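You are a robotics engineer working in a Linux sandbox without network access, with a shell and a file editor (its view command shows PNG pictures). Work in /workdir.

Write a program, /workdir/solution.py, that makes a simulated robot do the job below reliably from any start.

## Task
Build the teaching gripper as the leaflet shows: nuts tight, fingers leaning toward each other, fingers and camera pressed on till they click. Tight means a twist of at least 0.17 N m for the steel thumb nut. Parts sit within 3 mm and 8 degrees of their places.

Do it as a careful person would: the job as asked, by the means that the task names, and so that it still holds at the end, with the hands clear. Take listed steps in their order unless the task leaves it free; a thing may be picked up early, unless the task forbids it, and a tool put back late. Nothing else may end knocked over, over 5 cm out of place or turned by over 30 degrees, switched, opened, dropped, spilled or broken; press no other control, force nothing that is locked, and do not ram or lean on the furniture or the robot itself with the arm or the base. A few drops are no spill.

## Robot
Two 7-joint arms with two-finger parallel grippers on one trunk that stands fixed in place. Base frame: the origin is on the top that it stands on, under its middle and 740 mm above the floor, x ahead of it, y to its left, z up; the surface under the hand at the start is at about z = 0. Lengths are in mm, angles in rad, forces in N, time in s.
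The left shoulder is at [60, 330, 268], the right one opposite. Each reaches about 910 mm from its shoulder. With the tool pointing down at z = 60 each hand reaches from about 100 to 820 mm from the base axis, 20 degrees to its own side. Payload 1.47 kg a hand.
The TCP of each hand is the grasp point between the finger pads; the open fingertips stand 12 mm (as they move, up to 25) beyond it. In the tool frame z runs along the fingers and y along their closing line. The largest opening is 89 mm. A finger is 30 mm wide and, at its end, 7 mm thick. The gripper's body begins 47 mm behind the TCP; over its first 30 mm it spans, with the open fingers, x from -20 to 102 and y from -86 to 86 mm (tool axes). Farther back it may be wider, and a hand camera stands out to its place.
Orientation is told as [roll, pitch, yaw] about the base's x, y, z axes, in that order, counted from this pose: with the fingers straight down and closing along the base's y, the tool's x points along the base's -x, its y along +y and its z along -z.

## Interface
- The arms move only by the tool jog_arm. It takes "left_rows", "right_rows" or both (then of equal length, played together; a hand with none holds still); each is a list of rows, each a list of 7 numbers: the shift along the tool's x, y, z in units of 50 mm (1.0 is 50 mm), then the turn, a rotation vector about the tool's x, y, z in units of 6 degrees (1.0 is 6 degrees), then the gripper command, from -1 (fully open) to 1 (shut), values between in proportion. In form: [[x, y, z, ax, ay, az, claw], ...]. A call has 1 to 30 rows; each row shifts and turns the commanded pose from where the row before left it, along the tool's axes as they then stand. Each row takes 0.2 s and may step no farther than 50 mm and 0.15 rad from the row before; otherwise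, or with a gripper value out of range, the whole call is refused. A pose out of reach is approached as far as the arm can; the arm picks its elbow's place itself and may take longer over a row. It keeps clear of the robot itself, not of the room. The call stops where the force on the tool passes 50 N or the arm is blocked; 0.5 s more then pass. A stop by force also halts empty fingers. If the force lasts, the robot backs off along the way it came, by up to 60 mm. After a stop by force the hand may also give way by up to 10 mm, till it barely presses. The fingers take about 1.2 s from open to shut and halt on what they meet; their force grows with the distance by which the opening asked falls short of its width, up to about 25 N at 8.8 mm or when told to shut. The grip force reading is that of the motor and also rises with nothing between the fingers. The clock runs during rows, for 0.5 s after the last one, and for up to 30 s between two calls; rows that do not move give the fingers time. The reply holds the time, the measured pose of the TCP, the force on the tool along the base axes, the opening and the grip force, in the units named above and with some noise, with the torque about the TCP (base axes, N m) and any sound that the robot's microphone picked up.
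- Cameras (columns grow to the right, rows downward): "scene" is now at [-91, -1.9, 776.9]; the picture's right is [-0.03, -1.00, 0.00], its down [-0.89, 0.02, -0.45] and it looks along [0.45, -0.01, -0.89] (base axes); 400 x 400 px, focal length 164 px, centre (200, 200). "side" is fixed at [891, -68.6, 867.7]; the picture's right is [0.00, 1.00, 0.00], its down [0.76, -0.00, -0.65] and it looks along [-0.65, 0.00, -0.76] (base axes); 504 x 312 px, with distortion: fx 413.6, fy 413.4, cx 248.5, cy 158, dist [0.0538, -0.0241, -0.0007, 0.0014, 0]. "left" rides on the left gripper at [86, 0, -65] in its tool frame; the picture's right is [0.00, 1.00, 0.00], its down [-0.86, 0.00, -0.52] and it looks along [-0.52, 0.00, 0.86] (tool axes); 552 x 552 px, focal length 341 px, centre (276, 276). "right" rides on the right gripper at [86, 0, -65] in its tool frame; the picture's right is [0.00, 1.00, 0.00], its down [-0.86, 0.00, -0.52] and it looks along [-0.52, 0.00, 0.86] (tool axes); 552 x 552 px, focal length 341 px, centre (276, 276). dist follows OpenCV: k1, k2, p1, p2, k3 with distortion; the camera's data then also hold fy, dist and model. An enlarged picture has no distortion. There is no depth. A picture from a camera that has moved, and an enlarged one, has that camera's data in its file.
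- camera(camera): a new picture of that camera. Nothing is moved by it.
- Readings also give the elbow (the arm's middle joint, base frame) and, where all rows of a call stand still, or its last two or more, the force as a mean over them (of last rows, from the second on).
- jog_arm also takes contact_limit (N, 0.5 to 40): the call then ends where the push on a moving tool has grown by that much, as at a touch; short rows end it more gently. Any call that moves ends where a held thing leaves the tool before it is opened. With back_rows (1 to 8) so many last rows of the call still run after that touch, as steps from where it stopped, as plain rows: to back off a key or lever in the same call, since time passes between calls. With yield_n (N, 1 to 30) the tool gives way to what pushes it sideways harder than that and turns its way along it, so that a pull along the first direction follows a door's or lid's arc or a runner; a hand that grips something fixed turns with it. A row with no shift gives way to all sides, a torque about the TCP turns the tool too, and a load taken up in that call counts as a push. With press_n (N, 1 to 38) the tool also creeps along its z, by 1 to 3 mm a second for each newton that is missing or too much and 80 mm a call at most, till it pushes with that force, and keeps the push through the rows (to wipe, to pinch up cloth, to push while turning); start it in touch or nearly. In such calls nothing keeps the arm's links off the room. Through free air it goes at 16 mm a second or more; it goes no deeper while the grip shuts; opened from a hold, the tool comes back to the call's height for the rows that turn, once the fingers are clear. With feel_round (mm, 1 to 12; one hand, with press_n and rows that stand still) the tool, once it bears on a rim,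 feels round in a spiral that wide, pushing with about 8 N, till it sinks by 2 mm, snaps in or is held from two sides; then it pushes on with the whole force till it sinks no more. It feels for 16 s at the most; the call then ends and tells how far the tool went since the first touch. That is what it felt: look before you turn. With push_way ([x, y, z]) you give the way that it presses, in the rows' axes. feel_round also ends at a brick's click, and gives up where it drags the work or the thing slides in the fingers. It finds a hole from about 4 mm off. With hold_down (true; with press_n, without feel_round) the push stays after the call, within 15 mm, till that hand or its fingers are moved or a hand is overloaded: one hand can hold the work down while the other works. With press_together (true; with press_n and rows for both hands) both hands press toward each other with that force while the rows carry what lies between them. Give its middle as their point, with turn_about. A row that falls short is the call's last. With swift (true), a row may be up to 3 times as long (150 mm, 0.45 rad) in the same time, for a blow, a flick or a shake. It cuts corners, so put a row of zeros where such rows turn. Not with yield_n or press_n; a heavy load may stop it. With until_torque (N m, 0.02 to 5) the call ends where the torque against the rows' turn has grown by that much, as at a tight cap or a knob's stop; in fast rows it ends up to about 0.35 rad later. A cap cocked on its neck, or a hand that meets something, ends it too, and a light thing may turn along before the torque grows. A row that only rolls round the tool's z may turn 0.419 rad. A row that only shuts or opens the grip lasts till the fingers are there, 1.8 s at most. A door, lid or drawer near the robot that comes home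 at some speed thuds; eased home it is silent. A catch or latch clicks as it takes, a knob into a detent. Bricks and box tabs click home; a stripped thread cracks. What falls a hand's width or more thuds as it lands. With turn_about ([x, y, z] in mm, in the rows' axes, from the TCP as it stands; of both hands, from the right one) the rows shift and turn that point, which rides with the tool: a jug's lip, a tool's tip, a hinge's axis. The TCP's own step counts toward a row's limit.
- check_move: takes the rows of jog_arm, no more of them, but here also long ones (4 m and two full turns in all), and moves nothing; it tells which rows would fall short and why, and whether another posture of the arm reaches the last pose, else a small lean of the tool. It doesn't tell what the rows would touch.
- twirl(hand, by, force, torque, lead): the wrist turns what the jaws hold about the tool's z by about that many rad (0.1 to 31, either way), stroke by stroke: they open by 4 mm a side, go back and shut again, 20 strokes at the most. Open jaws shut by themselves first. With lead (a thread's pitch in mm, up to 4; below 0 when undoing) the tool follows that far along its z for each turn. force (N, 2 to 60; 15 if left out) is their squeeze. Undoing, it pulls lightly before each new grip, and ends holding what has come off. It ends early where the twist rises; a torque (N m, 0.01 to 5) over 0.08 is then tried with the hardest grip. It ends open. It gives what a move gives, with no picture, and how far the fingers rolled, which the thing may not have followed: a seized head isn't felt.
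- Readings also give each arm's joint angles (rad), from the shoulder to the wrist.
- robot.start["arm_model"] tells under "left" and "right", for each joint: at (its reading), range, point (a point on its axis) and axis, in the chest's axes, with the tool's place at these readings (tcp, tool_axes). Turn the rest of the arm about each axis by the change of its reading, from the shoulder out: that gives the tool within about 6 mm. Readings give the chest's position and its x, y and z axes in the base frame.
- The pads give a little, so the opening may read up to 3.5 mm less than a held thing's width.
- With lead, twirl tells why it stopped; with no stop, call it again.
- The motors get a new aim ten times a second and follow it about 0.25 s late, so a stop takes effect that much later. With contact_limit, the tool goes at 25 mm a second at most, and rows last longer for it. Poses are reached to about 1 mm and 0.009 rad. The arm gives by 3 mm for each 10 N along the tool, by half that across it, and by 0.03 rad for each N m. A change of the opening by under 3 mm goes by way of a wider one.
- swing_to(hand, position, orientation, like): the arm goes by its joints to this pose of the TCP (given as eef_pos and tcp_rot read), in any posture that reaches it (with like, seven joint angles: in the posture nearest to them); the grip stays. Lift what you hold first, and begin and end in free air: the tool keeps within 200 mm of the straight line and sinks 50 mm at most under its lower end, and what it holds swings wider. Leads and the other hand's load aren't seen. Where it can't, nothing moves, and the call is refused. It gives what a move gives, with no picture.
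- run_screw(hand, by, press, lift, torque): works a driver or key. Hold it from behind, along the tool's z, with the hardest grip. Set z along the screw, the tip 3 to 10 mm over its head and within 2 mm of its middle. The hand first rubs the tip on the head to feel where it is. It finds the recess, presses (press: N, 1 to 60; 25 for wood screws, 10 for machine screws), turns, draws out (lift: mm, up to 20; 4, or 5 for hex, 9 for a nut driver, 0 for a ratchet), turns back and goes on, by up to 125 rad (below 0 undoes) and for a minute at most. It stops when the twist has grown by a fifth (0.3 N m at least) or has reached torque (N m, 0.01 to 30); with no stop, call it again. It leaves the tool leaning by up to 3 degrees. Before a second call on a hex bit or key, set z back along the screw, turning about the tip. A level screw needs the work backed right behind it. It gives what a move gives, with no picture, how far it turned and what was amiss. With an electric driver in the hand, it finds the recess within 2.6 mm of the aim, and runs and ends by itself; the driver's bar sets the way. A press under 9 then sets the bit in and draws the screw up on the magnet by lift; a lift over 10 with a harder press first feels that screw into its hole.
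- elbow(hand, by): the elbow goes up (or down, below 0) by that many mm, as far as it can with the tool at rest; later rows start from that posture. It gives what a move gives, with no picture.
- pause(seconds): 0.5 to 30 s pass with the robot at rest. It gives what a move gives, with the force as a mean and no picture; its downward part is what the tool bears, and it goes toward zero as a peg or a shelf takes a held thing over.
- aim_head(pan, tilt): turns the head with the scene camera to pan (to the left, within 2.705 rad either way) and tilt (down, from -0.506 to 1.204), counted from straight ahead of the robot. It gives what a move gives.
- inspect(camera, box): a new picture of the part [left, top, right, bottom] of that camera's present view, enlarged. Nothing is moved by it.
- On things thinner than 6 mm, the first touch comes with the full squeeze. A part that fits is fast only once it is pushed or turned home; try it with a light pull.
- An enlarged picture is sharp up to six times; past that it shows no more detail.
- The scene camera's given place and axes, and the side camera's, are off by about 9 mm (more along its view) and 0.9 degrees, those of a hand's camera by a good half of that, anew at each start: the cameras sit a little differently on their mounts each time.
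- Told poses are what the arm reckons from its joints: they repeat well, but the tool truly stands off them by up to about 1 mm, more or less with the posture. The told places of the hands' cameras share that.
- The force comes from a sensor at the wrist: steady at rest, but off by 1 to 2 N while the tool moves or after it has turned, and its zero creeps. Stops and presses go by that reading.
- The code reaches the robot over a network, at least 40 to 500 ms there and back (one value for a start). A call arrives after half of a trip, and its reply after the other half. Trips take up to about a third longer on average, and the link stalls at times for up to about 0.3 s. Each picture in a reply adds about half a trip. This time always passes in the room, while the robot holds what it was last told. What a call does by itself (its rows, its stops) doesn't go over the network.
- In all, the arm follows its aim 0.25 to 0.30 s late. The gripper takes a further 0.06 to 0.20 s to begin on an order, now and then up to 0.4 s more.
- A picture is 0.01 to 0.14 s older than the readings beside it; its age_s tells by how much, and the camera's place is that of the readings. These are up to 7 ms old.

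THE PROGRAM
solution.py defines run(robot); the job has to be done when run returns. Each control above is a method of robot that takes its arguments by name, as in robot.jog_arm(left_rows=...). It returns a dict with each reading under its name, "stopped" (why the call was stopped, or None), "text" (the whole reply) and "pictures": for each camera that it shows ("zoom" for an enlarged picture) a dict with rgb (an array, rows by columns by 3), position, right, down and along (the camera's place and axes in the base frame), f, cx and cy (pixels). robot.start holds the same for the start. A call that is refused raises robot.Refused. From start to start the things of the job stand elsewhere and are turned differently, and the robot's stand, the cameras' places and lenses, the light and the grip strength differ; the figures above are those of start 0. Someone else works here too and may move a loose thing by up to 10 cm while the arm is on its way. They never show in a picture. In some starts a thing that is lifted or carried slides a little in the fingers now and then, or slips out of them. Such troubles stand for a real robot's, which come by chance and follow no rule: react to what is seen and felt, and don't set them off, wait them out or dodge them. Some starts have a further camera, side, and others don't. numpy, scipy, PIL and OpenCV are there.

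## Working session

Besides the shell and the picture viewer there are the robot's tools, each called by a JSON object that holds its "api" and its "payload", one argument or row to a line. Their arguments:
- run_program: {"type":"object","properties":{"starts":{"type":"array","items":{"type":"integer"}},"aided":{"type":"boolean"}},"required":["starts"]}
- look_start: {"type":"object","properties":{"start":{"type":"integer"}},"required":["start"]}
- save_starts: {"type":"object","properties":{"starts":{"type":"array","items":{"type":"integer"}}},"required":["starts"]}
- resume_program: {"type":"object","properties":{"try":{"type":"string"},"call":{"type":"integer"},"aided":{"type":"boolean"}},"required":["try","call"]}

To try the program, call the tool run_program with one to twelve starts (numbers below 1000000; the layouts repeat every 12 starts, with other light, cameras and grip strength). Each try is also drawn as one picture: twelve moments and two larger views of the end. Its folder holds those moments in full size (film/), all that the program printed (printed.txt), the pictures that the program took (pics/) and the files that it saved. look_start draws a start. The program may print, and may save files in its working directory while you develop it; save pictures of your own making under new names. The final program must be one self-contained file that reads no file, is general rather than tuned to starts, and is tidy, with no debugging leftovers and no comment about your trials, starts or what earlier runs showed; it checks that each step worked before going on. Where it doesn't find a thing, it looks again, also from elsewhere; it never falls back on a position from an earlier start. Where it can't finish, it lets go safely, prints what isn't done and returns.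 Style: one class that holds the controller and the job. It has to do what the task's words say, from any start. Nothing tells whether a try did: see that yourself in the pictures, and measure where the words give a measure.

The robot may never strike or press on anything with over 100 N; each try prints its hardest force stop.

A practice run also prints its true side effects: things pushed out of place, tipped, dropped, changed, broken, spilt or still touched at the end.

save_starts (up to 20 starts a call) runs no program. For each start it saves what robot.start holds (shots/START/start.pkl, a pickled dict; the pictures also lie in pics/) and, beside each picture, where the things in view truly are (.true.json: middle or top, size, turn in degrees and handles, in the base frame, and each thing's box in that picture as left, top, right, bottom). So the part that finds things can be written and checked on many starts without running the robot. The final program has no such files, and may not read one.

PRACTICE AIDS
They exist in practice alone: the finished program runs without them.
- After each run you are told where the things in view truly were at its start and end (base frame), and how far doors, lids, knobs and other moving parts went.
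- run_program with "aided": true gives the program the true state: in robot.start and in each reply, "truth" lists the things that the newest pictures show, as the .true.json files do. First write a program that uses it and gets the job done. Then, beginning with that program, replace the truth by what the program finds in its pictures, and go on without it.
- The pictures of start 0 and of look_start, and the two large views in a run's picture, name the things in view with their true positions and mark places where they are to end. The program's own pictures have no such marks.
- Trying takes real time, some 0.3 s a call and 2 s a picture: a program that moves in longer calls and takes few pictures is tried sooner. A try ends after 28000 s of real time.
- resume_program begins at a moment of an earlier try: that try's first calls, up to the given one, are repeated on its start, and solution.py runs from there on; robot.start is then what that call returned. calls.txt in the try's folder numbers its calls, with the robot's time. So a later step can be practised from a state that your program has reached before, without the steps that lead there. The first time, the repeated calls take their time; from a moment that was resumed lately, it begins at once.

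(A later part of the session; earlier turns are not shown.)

```bash
cd /workdir/dev; cat p4_arm.py p5_plan.py
```

```text
# ---------------------------------------------------------------- the arms' kinematics

# barred lists the poses of the hand that the arm turned out not to reach.
Arm = namedtuple("Arm", "axes points tool limits barred")


def joint_motions(axes, points, angles):
    """For rows of joint angles, the rigid motion of each link: an array of rows x joints x 4 x 4."""
    angles = np.atleast_2d(angles)
    motion, out = np.tile(np.eye(4), (len(angles), 1, 1)), []
    for axis, point, angle in zip(axes, points, angles.T):
        turn = np.tile(np.eye(4), (len(angles), 1, 1))
        turn[:, :3, :3] = Rotation.from_rotvec(angle[:, None] * axis).as_matrix()
        turn[:, :3, 3] = point - turn[:, :3, :3] @ point
        motion = motion @ turn
        out.append(motion)
    return np.stack(out, 1)


def make_arm(model, chest):
    """The arm with all joints at zero, in the base frame."""
    axes, points = unit(np.array(model["axis"])) @ chest[:3, :3].T, apply(chest, model["point"])
    tool = pose(*model["tcp"])
    tool[:3, :3] = Rotation.from_matrix(np.array(model["tool_axes"]).T).as_matrix()
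    back = joint_motions(axes, points, -np.array(model["at"]))[0]
    return Arm(np.einsum("nij,nj->ni", back[:, :3, :3], axes), np.array([apply(*both) for both in zip(back, points)]),
               back[6] @ chest @ tool, np.array(model["range"]), [])


def angle_about(axis, a, b):
    return np.arctan2((np.cross(a, b) * axis).sum(-1), (a * b).sum(-1))


def postures(arm, tool, margin=0.1):
    """All joint angles, in steps of the last joint, that put the tool at this pose."""
    def frames(first, second):
        third = unit(np.cross(first, second))
        return np.stack([first, np.cross(third, first), third], -1)

    shoulder, wrist = arm.points[0], np.r_[arm.points[4], 1]
    q = np.zeros((2 * 119, 7))
    q[:, 6] = np.tile(np.linspace(*(arm.limits[6] + [margin, -margin]), 119), 2)
    last = tool @ inverse(arm.tool) @ joint_motions(arm.axes[6:], arm.points[6:], -q[:, 6:])[:, 0]
    span, hinge = (last @ wrist)[:, :3] - shoulder, last[:, :3, :3] @ arm.axes[5]
    bends = np.linspace(3.3, 0.42, 200)
    spans = (joint_motions(arm.axes[3:4], arm.points[3:4], bends[:, None])[:, 0] @ wrist)[:, :3] - shoulder
    q[:, 3] = np.interp(np.linalg.norm(span, axis=1), np.linalg.norm(spans, axis=1), bends)
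    bent = joint_motions(arm.axes[3:4], arm.points[3:4], q[:, 3:4])[:, 0]
    span0, forearm0, span = unit((bent @ wrist)[:, :3] - shoulder), bent[:, :3, :3] @ arm.axes[4], unit(span)
    aside = unit(np.cross(hinge, span))
    ahead = np.cross(aside, hinge)
    cosine = (forearm0 * span0).sum(1) / (ahead * span).sum(1)
    sine = np.sqrt(np.maximum(1 - cosine ** 2, 0)) * np.repeat([1, -1], 119)
    forearm = ahead * cosine[:, None] + aside * sine[:, None]
    upper = frames(span, forearm) @ frames(span0, forearm0).transpose(0, 2, 1)
    valid = (np.abs(cosine) < 1) & (q[:, 3] > 0.55)
    out = []
    for side in (1, -1):
        second = side * unit(np.cross(arm.axes[0], upper @ arm.axes[2]))
        q[:, 0] = angle_about(arm.axes[0], arm.axes[1], second)
        q[:, 1] = angle_about(second, arm.axes[2], upper @ arm.axes[2])
        q[:, 2] = angle_about(upper @ arm.axes[2], second, upper @ arm.axes[1])
        q[:, 4] = angle_about(forearm, upper @ arm.axes[5], hinge)
        q[:, 5] = angle_about(hinge, forearm * np.sign(arm.axes[4] @ arm.axes[6]), last[:, :3, :3] @ arm.axes[6])
        within = ((q >= arm.limits[:, 0] + margin - 1e-9) & (q <= arm.limits[:, 1] - margin + 1e-9)).all(1)
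        out.append(q[valid & within])
    return np.vstack(out)


def body_room(arm, q):
    """For each posture, how far the wrist and forearm keep from their shoulder, the head's pole and the other arm."""
    motions = joint_motions(arm.axes, arm.points, q)
    elbow, wrist = ((motions[:, 3] @ np.r_[arm.points[i], 1])[:, :3] for i in (3, 4))
    palm, flange = ((motions[:, 6] @ arm.tool @ [0, 0, z, 1])[:, :3] for z in (-120, -235))
    balls = np.array([palm, flange, wrist, 0.7 * wrist + 0.3 * elbow, 0.4 * wrist + 0.6 * elbow])
    other = balls - arm.points[0] * [1, -1, 1]
    other[..., 2] = np.minimum(other[..., 2], 0)
    rooms = [np.linalg.norm(balls[1:] - arm.points[0], axis=2) - 124, np.linalg.norm(balls[1:, :, :2], axis=2) - 87,
             np.linalg.norm(other, axis=2) - 200]
    return np.vstack(rooms).min(0)


def column_room(arm, T):
    """How much nearer the robot would let the fingertips come to the foot of either arm."""
    x, y, z = apply(T, [0, 0, -25])
    return np.hypot(x - arm.points[0, 0], abs(y) - abs(arm.points[0, 1])) - min(91 + 0.35 * z, 112)


def posture_costs(arm, q):
    """How awkward each posture is: twisted out of the arm's plane, near a joint's limit or folded tight."""
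    room = np.minimum(q - arm.limits[:, 0], arm.limits[:, 1] - q)
    return (0.4 * (q[:, 2] ** 2 + q[:, 4] ** 2) + 0.08 * q[:, 0] ** 2 + 0.03 * q[:, 6] ** 2
            + 8 * (np.maximum(0.5 - room, 0) ** 2).sum(1) + 2 * np.maximum(1.4 - q[:, 3], 0) ** 2)


def best_posture(arm, T, near=None):
    """The easiest posture for a pose of the hand, or the one nearest to given angles, and its cost."""
    q = postures(arm, T @ DOWN)
    room = body_room(arm, q) if len(q) else np.zeros(0)
    q, room = q[room > 0], room[room > 0]
    if not len(q) or column_room(arm, T) < 0:
        return None, np.inf
    if near is None:
        misses = [difference(T, barred) / np.repeat([70, 1.2], 3) for barred in arm.barred]
        costs = posture_costs(arm, q) + np.maximum(1.5 - room / 30, 0) ** 2 + sum(5 * np.exp(-m @ m) for m in misses)
    else:
        costs = ((q - near) ** 2).sum(1)
    return q[costs.argmin()], costs.min()


def twirling_cost(arm, T):
    """How badly a pose suits strokes of the last joint."""
    q, cost = best_posture(arm, T)
    return cost if q is None else cost + (q[6] - 0.4) ** 2


def hand_poses(arm, q):
    return joint_motions(arm.axes, arm.points, q)[:, 6] @ arm.tool @ DOWN


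# ---------------------------------------------------------------- planning grasps

# A grip is a pair of opposite faces: the turns of the hand that close on them, their distance,
# their middle, their half width and half height, and how much worse than the best grip it is.
Grip = namedtuple("Grip", "yaws width middle half cost")
Grasp = namedtuple("Grasp", "pose width opening cost")
Plan = namedtuple("Plan", "cost hand grasp pick place")

ALONG_Y, ALONG_X = (0, np.pi), (np.pi / 2, -np.pi / 2)
GRIPS = {
    "pinion": [Grip((0,), 39.2, (0, 0, 6), (4.5, 4.5), 0)],
    "rack": [Grip(ALONG_Y, 16, (0, 0, 17), (8, 8), 0), Grip(ALONG_X, 16, (0, 0, 20), (8, 5), 0.6),
             Grip(ALONG_X, 18.9, (-24.55, 45, 6), (10, 4), 3)],
    "spacer": [Grip((0,), 16, (0, 0, 6.5), (1.5, 6.5), 0)],
    "cover": [Grip(ALONG_X[:1], 80, (0, 0, 2.5), (14, 2.5), 0)],
    "nut": [Grip((0,), 24.4, (0, 0, 10), (2, 5.5), 0)],
    "finger": [Grip(ALONG_X, 22, (0, 0, 12), (11, 7), 0), Grip(ALONG_X, 20, (0, 7, 36), (7, 12), 0.8),
               Grip(ALONG_Y, 24, (0, 0, 10), (10, 9), 1), Grip(ALONG_Y, 8, (0, 13, 59), (7, 8), 2)],
    "tip": [Grip(ALONG_Y[:1], 17, (0, 0, 14), (10, 9), 0), Grip(ALONG_X[:1], 23, (0, 0, 14), (8, 9), 0.2)],
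    "camera": [Grip(ALONG_X[:1], 24, (0, 0, 12), (14, 9), 0), Grip(ALONG_Y[:1], 42, (0, 0, 12), (11, 9), 0.2)],
}


def skin_of(bodies, around=None, reach=0.0):
    points = np.vstack([apply(T, shape.skin) for shape, T in bodies])
    return points if around is None else points[np.linalg.norm(points[:, :2] - around[:2], axis=1) < reach + points[:, 2]]


def hand_clearance(T, opening, points):
    """The room that the hand leaves to the table and the points; its coarser parts need more."""
    jaws, links = hand_bodies(T, opening)
    floor = min(2 * lowest(*jaws) - 2, lowest(*links) - 4, lowest(HAND_CAMERA, T) - 4)
    if floor < 0:
        return floor
    return min(floor, distance([jaws], points), distance([links], points) - 2, distance([(HAND_CAMERA, T)], points) - 4)


@functools.lru_cache(maxsize=None)
def grasps_of(kind):
    """The ways to hold a part, best first, as poses of the hand in the part's frame."""
    grasps = []
    for grip in GRIPS[kind]:
        face = np.array(list(itertools.product(np.linspace(-1, 1, 7), [0], np.linspace(-1, 1, 9))))
        face *= grip.half[0], 0, grip.half[1]
        for pitch, aside, depth in itertools.product(np.r_[-180:180:15, -22, 22], (0, 4, -4, 8, -8, 12, -12),
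                                                     (1, 2.4, 4, 7, 10)):
            T = pose(pitch=pitch * DEG) @ pose(aside, 0, -depth)
            x, _, z = apply(inverse(T), face).T
            share = ((np.abs(x) < 14.1) & (z > 1.9)).mean()
            cost = grip.cost + 3 * (1 - share) ** 2 + 0.06 * abs(aside) + 0.03 * (10 - depth)
            grasps += [Grasp(pose(*grip.middle, yaw) @ T @ pose(z=fingertip(grip.width)), grip.width,
                             min(grip.width + slack, WIDEST), cost + extra)
                       for yaw in grip.yaws for slack, extra in ((10, 0), (5, 0.7)) if share > 0.3]
    return sorted(grasps, key=lambda grasp: grasp.cost)


def hold_finder(arm, kind, poses, bodies):
    """A function that gives the cheapest way for the arm to hold a part at one of the poses with a given grasp."""
    stances = np.vstack([T @ symmetries(kind) for T in poses])
    points, awkward = skin_of(bodies, stances[0, :3, 3], 110), {}

    def best_hold(grasp, limit):
        holds, best = stances @ grasp.pose, (np.inf, None)
        key = grasp.pose[:3, :3].tobytes()
        if key not in awkward:
            fitting = np.flatnonzero((holds[:, 2, 2] > np.cos(68 * DEG)) & (np.abs(holds[:, 2, 1]) < 0.85))
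            awkward[key] = sorted(
                (1.5 * tilt_of(holds[i]) + 4 * abs(holds[i, 2, 1]) + best_posture(arm, holds[i])[1]
                 + 2 * share_hidden((SHAPES[kind], stances[i]), apply(holds[i], [-86, 0, 100]), bodies), i)
                for i in fitting)
        for cost, i in awkward[key]:
            if cost >= limit:
                break
            room = hand_clearance(holds[i], grasp.opening, points)
            cost += 0.2 * max(5 - room, 0) ** 2 + 0.02 * max(15 - room, 0)
            if room > 0.6 and cost < limit and distance(hand_bodies(holds[i], grasp.width)[:1], points) > 0.6:
                limit, best = cost - 0.1, (cost, holds[i])
        return best

    return best_hold


def plan_move(arms, kind, start, goals, bodies, limit):
    """The cheapest way for one of the arms to take a part from its pose to one of the goals, or None."""
    finders = {hand: [hold_finder(arm, kind, poses, bodies) for poses in ([start], goals)] for hand, arm in arms.items()}
    plan = None
    for grasp, (hand, (at_start, at_goal)) in itertools.product(grasps_of(kind), finders.items()):
        cost = grasp.cost + np.linalg.norm(start[:2, 3] - arms[hand].points[0, :2]) / 400
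        pick_cost, pick = at_start(grasp, limit - cost)
        if pick is None:
            continue
        place_cost, place = at_goal(grasp, limit - cost - pick_cost)
        if place is not None and distance(hand_bodies(grasp.pose, grasp.width + 3), SHAPES[kind].skin) > 0:
            plan = Plan(cost + pick_cost + place_cost, hand, grasp, pick, place)
            limit = plan.cost - 0.3
    return plan


def handy_poses(arm, kind, spot, stance, bodies):
    """The poses in which to put a part down at a spot: if it lies, with its top where the hand can lean."""
    poses = [pose(*spot, 0, a * DEG) @ stance for a in range(0, 360, 45)]
    if stance[2, 2] > 0.99:
        return poses[:1 + int(PARTS[kind].symmetry / (46 * DEG))]
    points = skin_of(bodies)

    def leaning_cost(T):
        lean = pose(*spot, 25, np.arctan2(-T[1, 2], -T[0, 2]), -45 * DEG)
        return best_posture(arm, lean)[1] + 0.2 * max(15 - hand_clearance(lean, 35, points), 0)

    return sorted(poses, key=leaning_cost)[:2]


def pinch_point(shape, T, width):
    """The middle of the patch where the pads touch a part that has this pose in the hand."""
    points = apply(T, shape.skin)
    between = points[(np.abs(points[:, 0]) < 15) & (np.abs(points[:, 2] + fingertip(width) - 18) < 20)]
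    return between[np.abs(between[:, 1]) > np.abs(between[:, 1]).max() - 1].mean(0) if len(between) else points.mean(0)


def way_out(body, T, width, points):
    """The level shift that frees a grasped part from under or beside other things, and the lift that follows it."""
    shape, stance = body
    lift = 60 * (T[:3, 2] if lowest(*body) < 25 and tilt_of(T) < 35 * DEG else UP)

    def room(shift):
        slide = [pose(*(shift * share + 2 * UP)) for share in (0.3, 0.6, 1)]
        rise = [pose(*(shift + 2 * UP + lift * share)) for share in np.linspace(0, 1, 13)]
        return min([distance([(shape, step @ stance)], points) for step in rise]
                   + [distance([(shape, step @ stance)], points) + 2 for step in slide]
                   + [hand_clearance(step @ T, width, points) + 2 for step in slide + rise[::3]])

    best = np.zeros(3)
    for length in (4, 8, 14, 22, 35) if lowest(*body) < 25 else ():
        if room(best) > 2.5:
            break
        best = max([best, *circle(length, 0, count=12)], key=room)
    return best, lift
```

```bash
cd /workdir/dev; sed -n 1,400p p6_job.py
```

```text
# ---------------------------------------------------------------- the job

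Thing = namedtuple("Thing", "kind pose")

# A step puts a part on a support, at a seat given in the base's frame. entry is how high above the seat
# the part first meets its support, and rest how high above the seat it stops when it is lowered.
# motion is the step that the seat takes for each mm that the racks slide outward.
Step = namedtuple("Step", "name kind support seat entry rest motion", defaults=[0.0, np.zeros(6)])
RACKS = [(1, pose(y=-50), -np.eye(6)[1]), (2, pose(y=50, yaw=np.pi), np.eye(6)[1])]
STEPS = [
    Step("pinion", "pinion", "base", pose(), 12.5, motion=np.eye(6)[5] / PITCH_RADIUS),
    *[Step(f"rack {n}", "rack", "base", T, 12, motion=way) for n, T, way in RACKS],
    *[Step(f"spacer {n}", "spacer", "base", pose(x, y), 30.3) for n, (x, y) in enumerate(STUDS, 1)],
    Step("cover", "cover", "base", pose(z=13), 27),
    *[Step(f"nut {n}", "nut", "base", pose(x, y, 18), 12.3, 6.3) for n, (x, y) in enumerate(STUDS, 1)],
    *[Step(f"finger {n}", "finger", f"rack {n}", T @ pose(z=26), 14.5, motion=way) for n, T, way in RACKS],
    *[Step(f"tip {n}", "tip", f"finger {n}", T @ pose(0, 13, 76), 18, motion=way) for n, T, way in RACKS],
    Step("camera", "camera", "base", pose(72.1), 8),
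]
CLICKING = ("finger", "camera")
LONG = ("rack", "cover")    # a firm push on their ends would turn these in the jaws
SIDES = {"left": 1, "right": -1}


def camera_pose(picture):
    T = pose(*picture["position"])
    T[:3, :3] = Rotation.from_matrix(np.c_[picture["right"], picture["down"], picture["along"]]).as_matrix()
    return T


def body_of(thing):
    return SHAPES[thing.kind], thing.pose


def middle_of(thing):
    return apply(thing.pose, SHAPES[thing.kind].middle)


class Builder:
    """Controls the robot and builds the teaching gripper, with one hand at work at a time."""

    def __init__(self, robot):
        self.robot = robot
        self.state = dict(robot.start)
        chest = pose(*self.state["chest position"])
        chest[:3, :3] = np.transpose(self.state["chest axes"])
        self.arms = {hand: make_arm(self.state["arm_model"][hand], chest) for hand in SIDES}
        self.mounts = {hand: inverse(self.told(hand)) @ camera_pose(self.state["pictures"][hand]) for hand in SIDES}
        self.mounts["scene"] = np.eye(4)
        self.lenses = dict(self.state["pictures"])
        self.hand = "left"
        self.aim = self.told()
        self.claws = dict.fromkeys(SIDES, -1.0)
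        self.furniture = [(POLE, pose())] + [(COLUMN, pose(*arm.points[0, :2])) for arm in self.arms.values()]
        self.bases = {}     # the base's pose as each arm reckons it
        self.built = {}     # the steps whose parts are in their seats, by name
        self.slide = 0.0    # how far the racks stand outward of their places
        self.loose = []
        self.fallen = {}    # the kinds of part that may no longer stand upright, and where one of them fell
        self.heard = ""
        self.width = 0.0    # the held part's width between the jaws
        self.held = None    # the part in the working hand, in that hand's frame

    # ------------------------------------------------------------ what is where

    def told(self, hand=None):
        hand = hand or self.hand
        roll, pitch, yaw = self.state[f"{hand}_tcp_rot"]
        return pose(*self.state[f"{hand}_eef_pos"], yaw, pitch, roll)

    def opening(self):
        return self.state[f"{self.hand}_opening"]

    def joints(self):
        return np.array(self.state[f"{self.hand}_joint angles"])

    def assembly(self):
        if not self.bases:
            return {}
        parts = {name: Thing(step.kind, self.seat(step)) for name, step in self.built.items()}
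        return {"base": Thing("base", self.bases[self.hand]), **parts}

    def bodies(self, but=None):
        """All that stands about, but for one loose thing or one named part of the assembly."""
        things = [thing for name, thing in self.assembly().items() if name != but]
        return self.furniture + [body_of(thing) for thing in things + self.loose if thing is not but]

    def own_bodies(self):
        T = self.told()
        return hand_bodies(T, self.opening()) + ([(SHAPES[self.held.kind], T @ self.held.pose)] if self.held else [])

    def seat(self, step, slide=None):
        return self.bases[self.hand] @ nudged(step.seat, step.motion * (self.slide if slide is None else slide))

    # ------------------------------------------------------------ moving

    def call(self, control, **arguments):
        reply = getattr(self.robot, control)(**arguments)
        self.state.update(reply)
        self.heard += str(reply.get("heard", ""))
        return reply

    def play(self, rows, control="jog_arm", **options):
        rows = [[*map(float, row), self.claws[self.hand]] for row in rows]
        return self.call(control, **{f"{self.hand}_rows": rows}, **options)

    def rows_through(self, goals, step=np.inf, turn=np.inf):
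        rows, T = [], self.aim
        for goal in goals:
            move = difference(goal, T)
            count = int(max(np.linalg.norm(move[:3]) / step, np.linalg.norm(move[3:]) / turn)) + 1
            for _ in range(count):
                axes = (T @ DOWN)[:3, :3]
                rows.append(np.r_[move[:3] @ axes / 50, move[3:] @ axes / (6 * DEG)] / count)
                T = nudged(T, move / count)
        return rows

    def reaches(self, *goals):
        return f"{self.hand} hand would fall short" not in self.play(self.rows_through(goals), "check_move")

    def jog(self, *goals, step=20.0, **options):
        """Moves the hand in straight lines through the goals; tells whether nothing stopped it."""
        rows = self.rows_through([*goals, goals[-1]], step, 0.145)
        for first in range(0, len(rows), 30):
            if self.play(rows[first:first + 30], **options)["stopped"]:
                self.aim = self.told()
                return False
        self.aim = goals[-1]
        return True

    def settle(self, goal):
        """Brings the hand close to the goal, anew from above, since the joints do not follow very small steps."""
        self.jog(goal, step=5, contact_limit=10)
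        for _ in range(3):
            error = difference(goal, self.told())
            if np.linalg.norm(error[:2]) < 0.35 or np.linalg.norm(error[:3]) > 4:
                break
            aim = nudged(self.aim, error * [0.7, 0.7, 0, 0, 0, 0.7])
            self.jog(raised(aim, 4), aim, step=4)

    def set_opening(self, opening):
        self.claws[self.hand] = float(np.clip(1 - 2 * opening / WIDEST, -1, 1))
        return self.play(np.zeros((3, 6)))

    def room_along(self, path, points):
        """The least room that the hand and its load leave at these poses."""
        rooms = []
        for T in path:
            near = points[points[:, 2] > T[2, 3] - 150]
            rooms.append(hand_clearance(T, self.opening(), near))
            if self.held:
                load = SHAPES[self.held.kind], T @ self.held.pose
                rooms += [lowest(*load), distance([load], near)]
        return min(rooms)

    def way_up(self, T, posture, height, margin, points):
        """A pose in a clear line from T, at this height and this far from the robot, and its posture."""
        arm, rise = self.arms[self.hand], max(height - T[2, 3], 0)
        for ahead in (0, 30, 60, 100):
            free = pose(ahead, 0, rise) @ T
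            q = best_posture(arm, free, posture)[0]
            line = [pose(ahead * share, 0, rise * share) @ T for share in np.linspace(0, 1, 8)]
            if (q is not None and body_room(arm, q)[0] > margin
                    and self.room_along(line, points) >= min(5, self.room_along([T], points) - 1)):
                return free, q
        return None, None

    def route(self, goal, posture, floor, margin):
        """The lowest clear way, straight in the joints, from above the hand to above the goal; or None."""
        arm, points = self.arms[self.hand], skin_of(self.bodies())
        floor = max(floor, min(self.aim[2, 3], goal[2, 3]))
        for height in np.arange(floor, max(floor + 1, 420), 20):
            start, first = self.way_up(self.aim, self.joints(), height, margin, points)
            end, last = self.way_up(goal, posture, height, margin, points)
            if start is not None and end is not None:
                path = hand_poses(arm, np.linspace(first, last, min(3 + int(14 * np.abs(last - first).max()), 27)))
                if self.room_along(path, points) > 14:
                    return path
        return None

    def swing(self, goal, posture):
        try:
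            reply = self.call("swing_to", hand=self.hand, position=goal[:3, 3].tolist(), like=posture.tolist(),
                              orientation=Rotation.from_matrix(goal[:3, :3]).as_euler("xyz").tolist())
        except self.robot.Refused:
            return False
        self.aim = self.told() if reply["stopped"] else goal
        return not reply["stopped"]

    def is_at(self, goal, within=4.0):
        return np.linalg.norm(difference(goal, self.told()) * np.repeat([1, 60], 3)) < within

    def travel(self, goal, toward=None):
        """Takes the hand over all obstacles to the goal, in a posture that suits the pose it goes toward next."""
        arm, toward = self.arms[self.hand], goal if toward is None else toward
        posture, self.aim = best_posture(arm, toward)[0], self.told()
        far = np.linalg.norm(goal[:2, 3] - self.aim[:2, 3]) > 70
        for floor, margin, by_swing in ((125 * far, 15, False), (200, 45, False), (340, 45, True)):
            path = None if posture is None else self.route(goal, posture, floor, margin)
            if path is not None and by_swing:
                swung = self.reaches(path[0]) and self.jog(path[0]) and self.swing(path[-1], posture)
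                path = path[-1:] if swung else None
            if path is not None and self.reaches(*path, goal, toward):
                descent = [nudged(goal, difference(path[-1], goal) * share ** 2) for share in np.linspace(1, 0, 6)]
                self.jog(path[0], *path, *descent, step=35)
                self.aim = self.told()
                if self.is_at(goal, 8):
                    self.raise_elbow()
                    return True
                break
        if not self.lost_load():
            arm.barred.append(toward)
        return False

    def raise_elbow(self):
        """Brings back an elbow that has drifted down to one side."""
        arm = self.arms[self.hand]
        posture = best_posture(arm, self.aim)[0]
        if posture is not None:
            now, wanted = joint_motions(arm.axes, arm.points, [self.joints(), posture])[:, 3] @ np.r_[arm.points[3], 1]
            if wanted[2] - now[2] > 15:
                self.call("elbow", hand=self.hand, by=float(wanted[2] - now[2]))
                self.aim = self.told()

    def park(self):
        shoulder, side = self.arms[self.hand].points[0], SIDES[self.hand]
        rest = pose(shoulder[0] + 110, shoulder[1] + 380 * side, 330, 130 * DEG * side)
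        return np.linalg.norm(rest[:3, 3] - self.aim[:3, 3]) < 20 or self.travel(rest)

    def use(self, hand):
        if hand != self.hand:
            self.park()
            self.hand = hand
            self.aim = self.told()

    # ------------------------------------------------------------ looking

    def look(self, camera=None, at=None, size=0.0):
        """A view from the head's or the working hand's camera: all of it, or a field of this size about a point."""
        camera = camera or self.hand
        lens = self.lenses[camera]
        T = (camera_pose(lens) if camera == "scene" else self.told()) @ self.mounts[camera]
        hand = [] if camera == "scene" else self.own_bodies()
        if at is None:
            return make_view(self.robot.camera(camera=camera)["pictures"][camera], T, hand)
        local, side = apply(inverse(T), at), len(lens["rgb"])
        width = int(np.clip(size * lens["f"] / local[2], side / 6, side))
        corner = np.array([lens["cx"], lens["cy"]]) + lens["f"] * local[:2] / local[2] - width / 2
        left, top = (int(value) for value in np.clip(corner, 0, side - width))
        reply = self.robot.inspect(camera=camera, box=[left, top, left + width, top + width])
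        return make_view(reply["pictures"]["zoom"], T, hand)

    def looking_at(self, point, reach, yaw, pitch):
        """The hand's pose that has the point this far before its camera, clear above the jaws in the picture."""
        T = pose(yaw=yaw, pitch=pitch)
        T[:3, 3] = point - apply(T @ self.mounts[self.hand], reach * unit(np.array([0, -0.18, 1])))
        return T

    def find_base(self):
        """The head camera's view that shows the base, and the base's fit in it."""
        for x, y in ((450, 30), (300, 0), (350, 250), (350, -250)):
            view = self.look("scene", np.array([x, y, 50]), 780)
            poses = [pose(x - 60, y, PLATE_HEIGHT, a * DEG) for a in range(-180, 180, 4)]
            fit = best_fit("base", view, poses, 110, [20, 20, 20, 0.005, 0.005, 0.1])
            if fit.score > 0.6:
                return view, fit
        return None, None

    def find_leaflet(self, view):
        poses = [pose(x, y, 0, a * DEG) for a in range(-24, 25, 3) for x in range(400, 601, 66)
                 for y in range(-240, 241, 80)]
        rough = best_fit("leaflet", view, poses, 30, [30, 30, 2, 0.001, 0.005, 0.1]).pose
        fits = [fit_pose(SHAPES["leaflet"], rough @ pose(x, yaw=a * DEG), [view], [30, 30, 2, 0.001, 0.005, 0.1], 3)
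                for x in (-12, -6, 0, 6) for a in (-1, 0, 1)]
        return max(fits, key=lambda fit: fit.score)

    def calibrate(self):
        """Measures the working hand's camera mount and the base's pose; gives the views used, or None."""
        hand, sightings, shots = self.hand, [], []
        rough = pose(*self.bases[hand][:2, 3], PLATE_HEIGHT, yaw_of(self.bases[hand]))
        solve = functools.partial(fit_mount, sightings, self.mounts[hand], [6, 0.012], rough, [50, 50, 1, 0.002, 0.002, 1])
        for yaw, pitch in ((200, 21), (110, 0), (20, 21), (65, 30), (155, 10), (245, 10)):
            if len(shots) == 3:
                break
            if not self.travel(self.looking_at(self.bases[hand][:3, 3], 240, SIDES[hand] * yaw * DEG, pitch * DEG)):
                continue
            view = self.look()
            poses = [self.bases[hand] @ pose(z=z, yaw=a * DEG) for a in range(-4, 5, 2) for z in range(-12, 13, 6)]
            fit = best_fit("base", view, poses, 70, [10, 10, 10, 0.03, 0.03, 0.05])
            if fit.score > 0.62:
                sightings.append(sighting(self.told(), view, fit, [0.2, 0.0015], True))
                shots.append((self.told(), view))
                self.mounts[hand], self.bases[hand] = solve()
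        if len(shots) < 2:
            return None
        for T, view in shots:
            view = view._replace(camera=T @ self.mounts[hand], hand=view.hand[1:])
            fit = fit_pose(jaws_shape(round(self.opening(), 1)), T, [view], [1, 1, 1.5, 0.003, 0.003, 0.003], 1.5)
            if fit.score > 0.5:
                sightings.append(sighting(T, view, fit, [0.1, 0.003], False))
        self.mounts[hand], self.bases[hand] = solve()
        return [view._replace(camera=T @ self.mounts[hand]) for T, view in shots]

    def prepare(self):
        """Clears the head's view, finds the base and the leaflet, measures the cameras and finds the parts."""
        self.use("right")
        self.park()
        self.call("aim_head", pan=0.0, tilt=1.1)
        self.lenses["scene"] = self.robot.camera(camera="scene")["pictures"]["scene"]
        view, fit = self.find_base()
        if fit is None:
            return False
        self.bases = dict.fromkeys(SIDES, pose(*fit.pose[:2, 3], PLATE_HEIGHT, yaw_of(fit.pose)))
        self.furniture.append((SHAPES["easel"], self.find_leaflet(view).pose))
        shots = []
        for hand in ("right", "left"):
            self.use(hand)
            taken = self.calibrate()
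            if taken is None:
                return False
            shots += taken
            if hand == "right":
                self.mounts["scene"] = fit_mount([sighting(view.camera, view, fit, [1, 0.002], True)], np.eye(4),
                                                 [12, 0.016], self.bases[hand], np.repeat([0.1, 0.001], 3))[0]
                view = view._replace(camera=view.camera @ self.mounts["scene"])
                self.furniture[-1] = SHAPES["easel"], self.find_leaflet(view).pose
                self.survey()
        for view in shots[::2]:
            self.review(view)
        return True

    def survey(self):
        """Looks over the whole table with the head camera."""
        self.park()
        for x, y in itertools.product((190, 430), (260, 0, -260)):
            self.review(self.look("scene", np.array([x, y, 0]), 380))

    def review(self, view, doubted=None):
        """Brings the loose things up to date with a view: moves, drops and adds them.

        A doubted thing has to be found afresh.
        """
        fixed = self.furniture + [body_of(thing) for thing in self.assembly().values()]
        shoulders = [(SHOULDER, pose(*arm.points[0, :2])) for arm in self.arms.values()]
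        kept, eye = [], view.camera[:3, 3]
        for thing in self.others(doubted):
            fit = fit_pose(*body_of(thing), [view], RESTING, 3, self.bodies(but=thing))
            plain = (fit.seen > 0.7 and unit(eye - middle_of(thing))[2] > STEEP
                     and share_hidden(body_of(thing), eye, shoulders) < 0.1)
            if not plain:
                kept.append(thing)
            elif convincing(thing.kind, fit):
                kept.append(Thing(thing.kind, fit.pose))
        self.loose = kept
        stances = {kind: all_stances(kind) if kind in self.fallen and self.missing(kind) > 0 else upright_stances(kind)
                   for kind in {step.kind for step in STEPS if step.name not in self.built}}
        for kind, fit in find_parts(view, stances, fixed + list(map(body_of, kept))):
            self.note(Thing(kind, fit.pose))

    def note(self, thing):
        """Adds a loose thing, in place of any that it overlaps."""
        points = skin_of([body_of(thing)])
        self.loose = [other for other in self.loose if distance([body_of(other)], points) > -3
                      and np.linalg.norm(middle_of(other) - middle_of(thing)) > 7] + [thing]

    def others(self, thing):
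        return [other for other in self.loose if other is not thing]

    def missing(self, kind):
        """How many parts of this kind are neither built in nor known to lie about."""
        return (sum(step.kind == kind and step.name not in self.built for step in STEPS)
                - sum(thing.kind == kind for thing in self.loose))

    def nearest(self, kind, point, reach=np.inf):
        things = [thing for thing in self.loose if thing.kind == kind and np.linalg.norm(middle_of(thing) - point) < reach]
        return min(things, key=lambda thing: np.linalg.norm(middle_of(thing) - point), default=None)

    def face(self, thing, reach, toward=None, unlike=()):
        """Takes the hand's camera to where it sees a thing well, from another side than the given views."""
        arm, bodies, middle = self.arms[self.hand], self.bodies(but=thing), middle_of(thing)
        points = skin_of(bodies, middle, 300)
        wanted, yaw = (self.joints(), 0) if toward is None else (best_posture(arm, toward)[0], yaw_of(toward))
        poses = [self.looking_at(middle, reach, yaw + turn * DEG, pitch * DEG)
                 for turn in range(0, 360, 30) for pitch in (-35, -20, -8, 5, 20)]
        if toward is not None and thing.kind not in LONG:
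            poses += [toward @ pose(z=z) for z in (130, 90)]
        options = []
        for T in poses:
            eye, (q, cost) = apply(T, self.mounts[self.hand][:3, 3]), best_posture(arm, T)
            if q is not None and hand_clearance(T, self.opening(), points) > 15:
                alike = max((unit(view.camera[:3, 3] - middle) @ unit(eye - middle) for view in unlike), default=0)
                cost += 15 * share_hidden(body_of(thing), eye, bodies) + 8 * max(alike, 0.4) ** 2
                cost += 20 * max(STEEP + 0.15 - unit(eye - middle)[2], 0)
                options.append((cost + 0.5 * np.abs(q - wanted).max() + 1.2 * tilt_of(T), T))
        return any(self.travel(T) for _, T in sorted(options, key=lambda option: option[0])[:8:2])

    def look_about(self, kind, point):
        """Looks round a point from three sides for one more part of this kind, however it lies there."""
        missing, views = self.missing(kind), []
        while len(views) < 3 and self.face(Thing("spacer", pose(*point)), 290, unlike=views):
```

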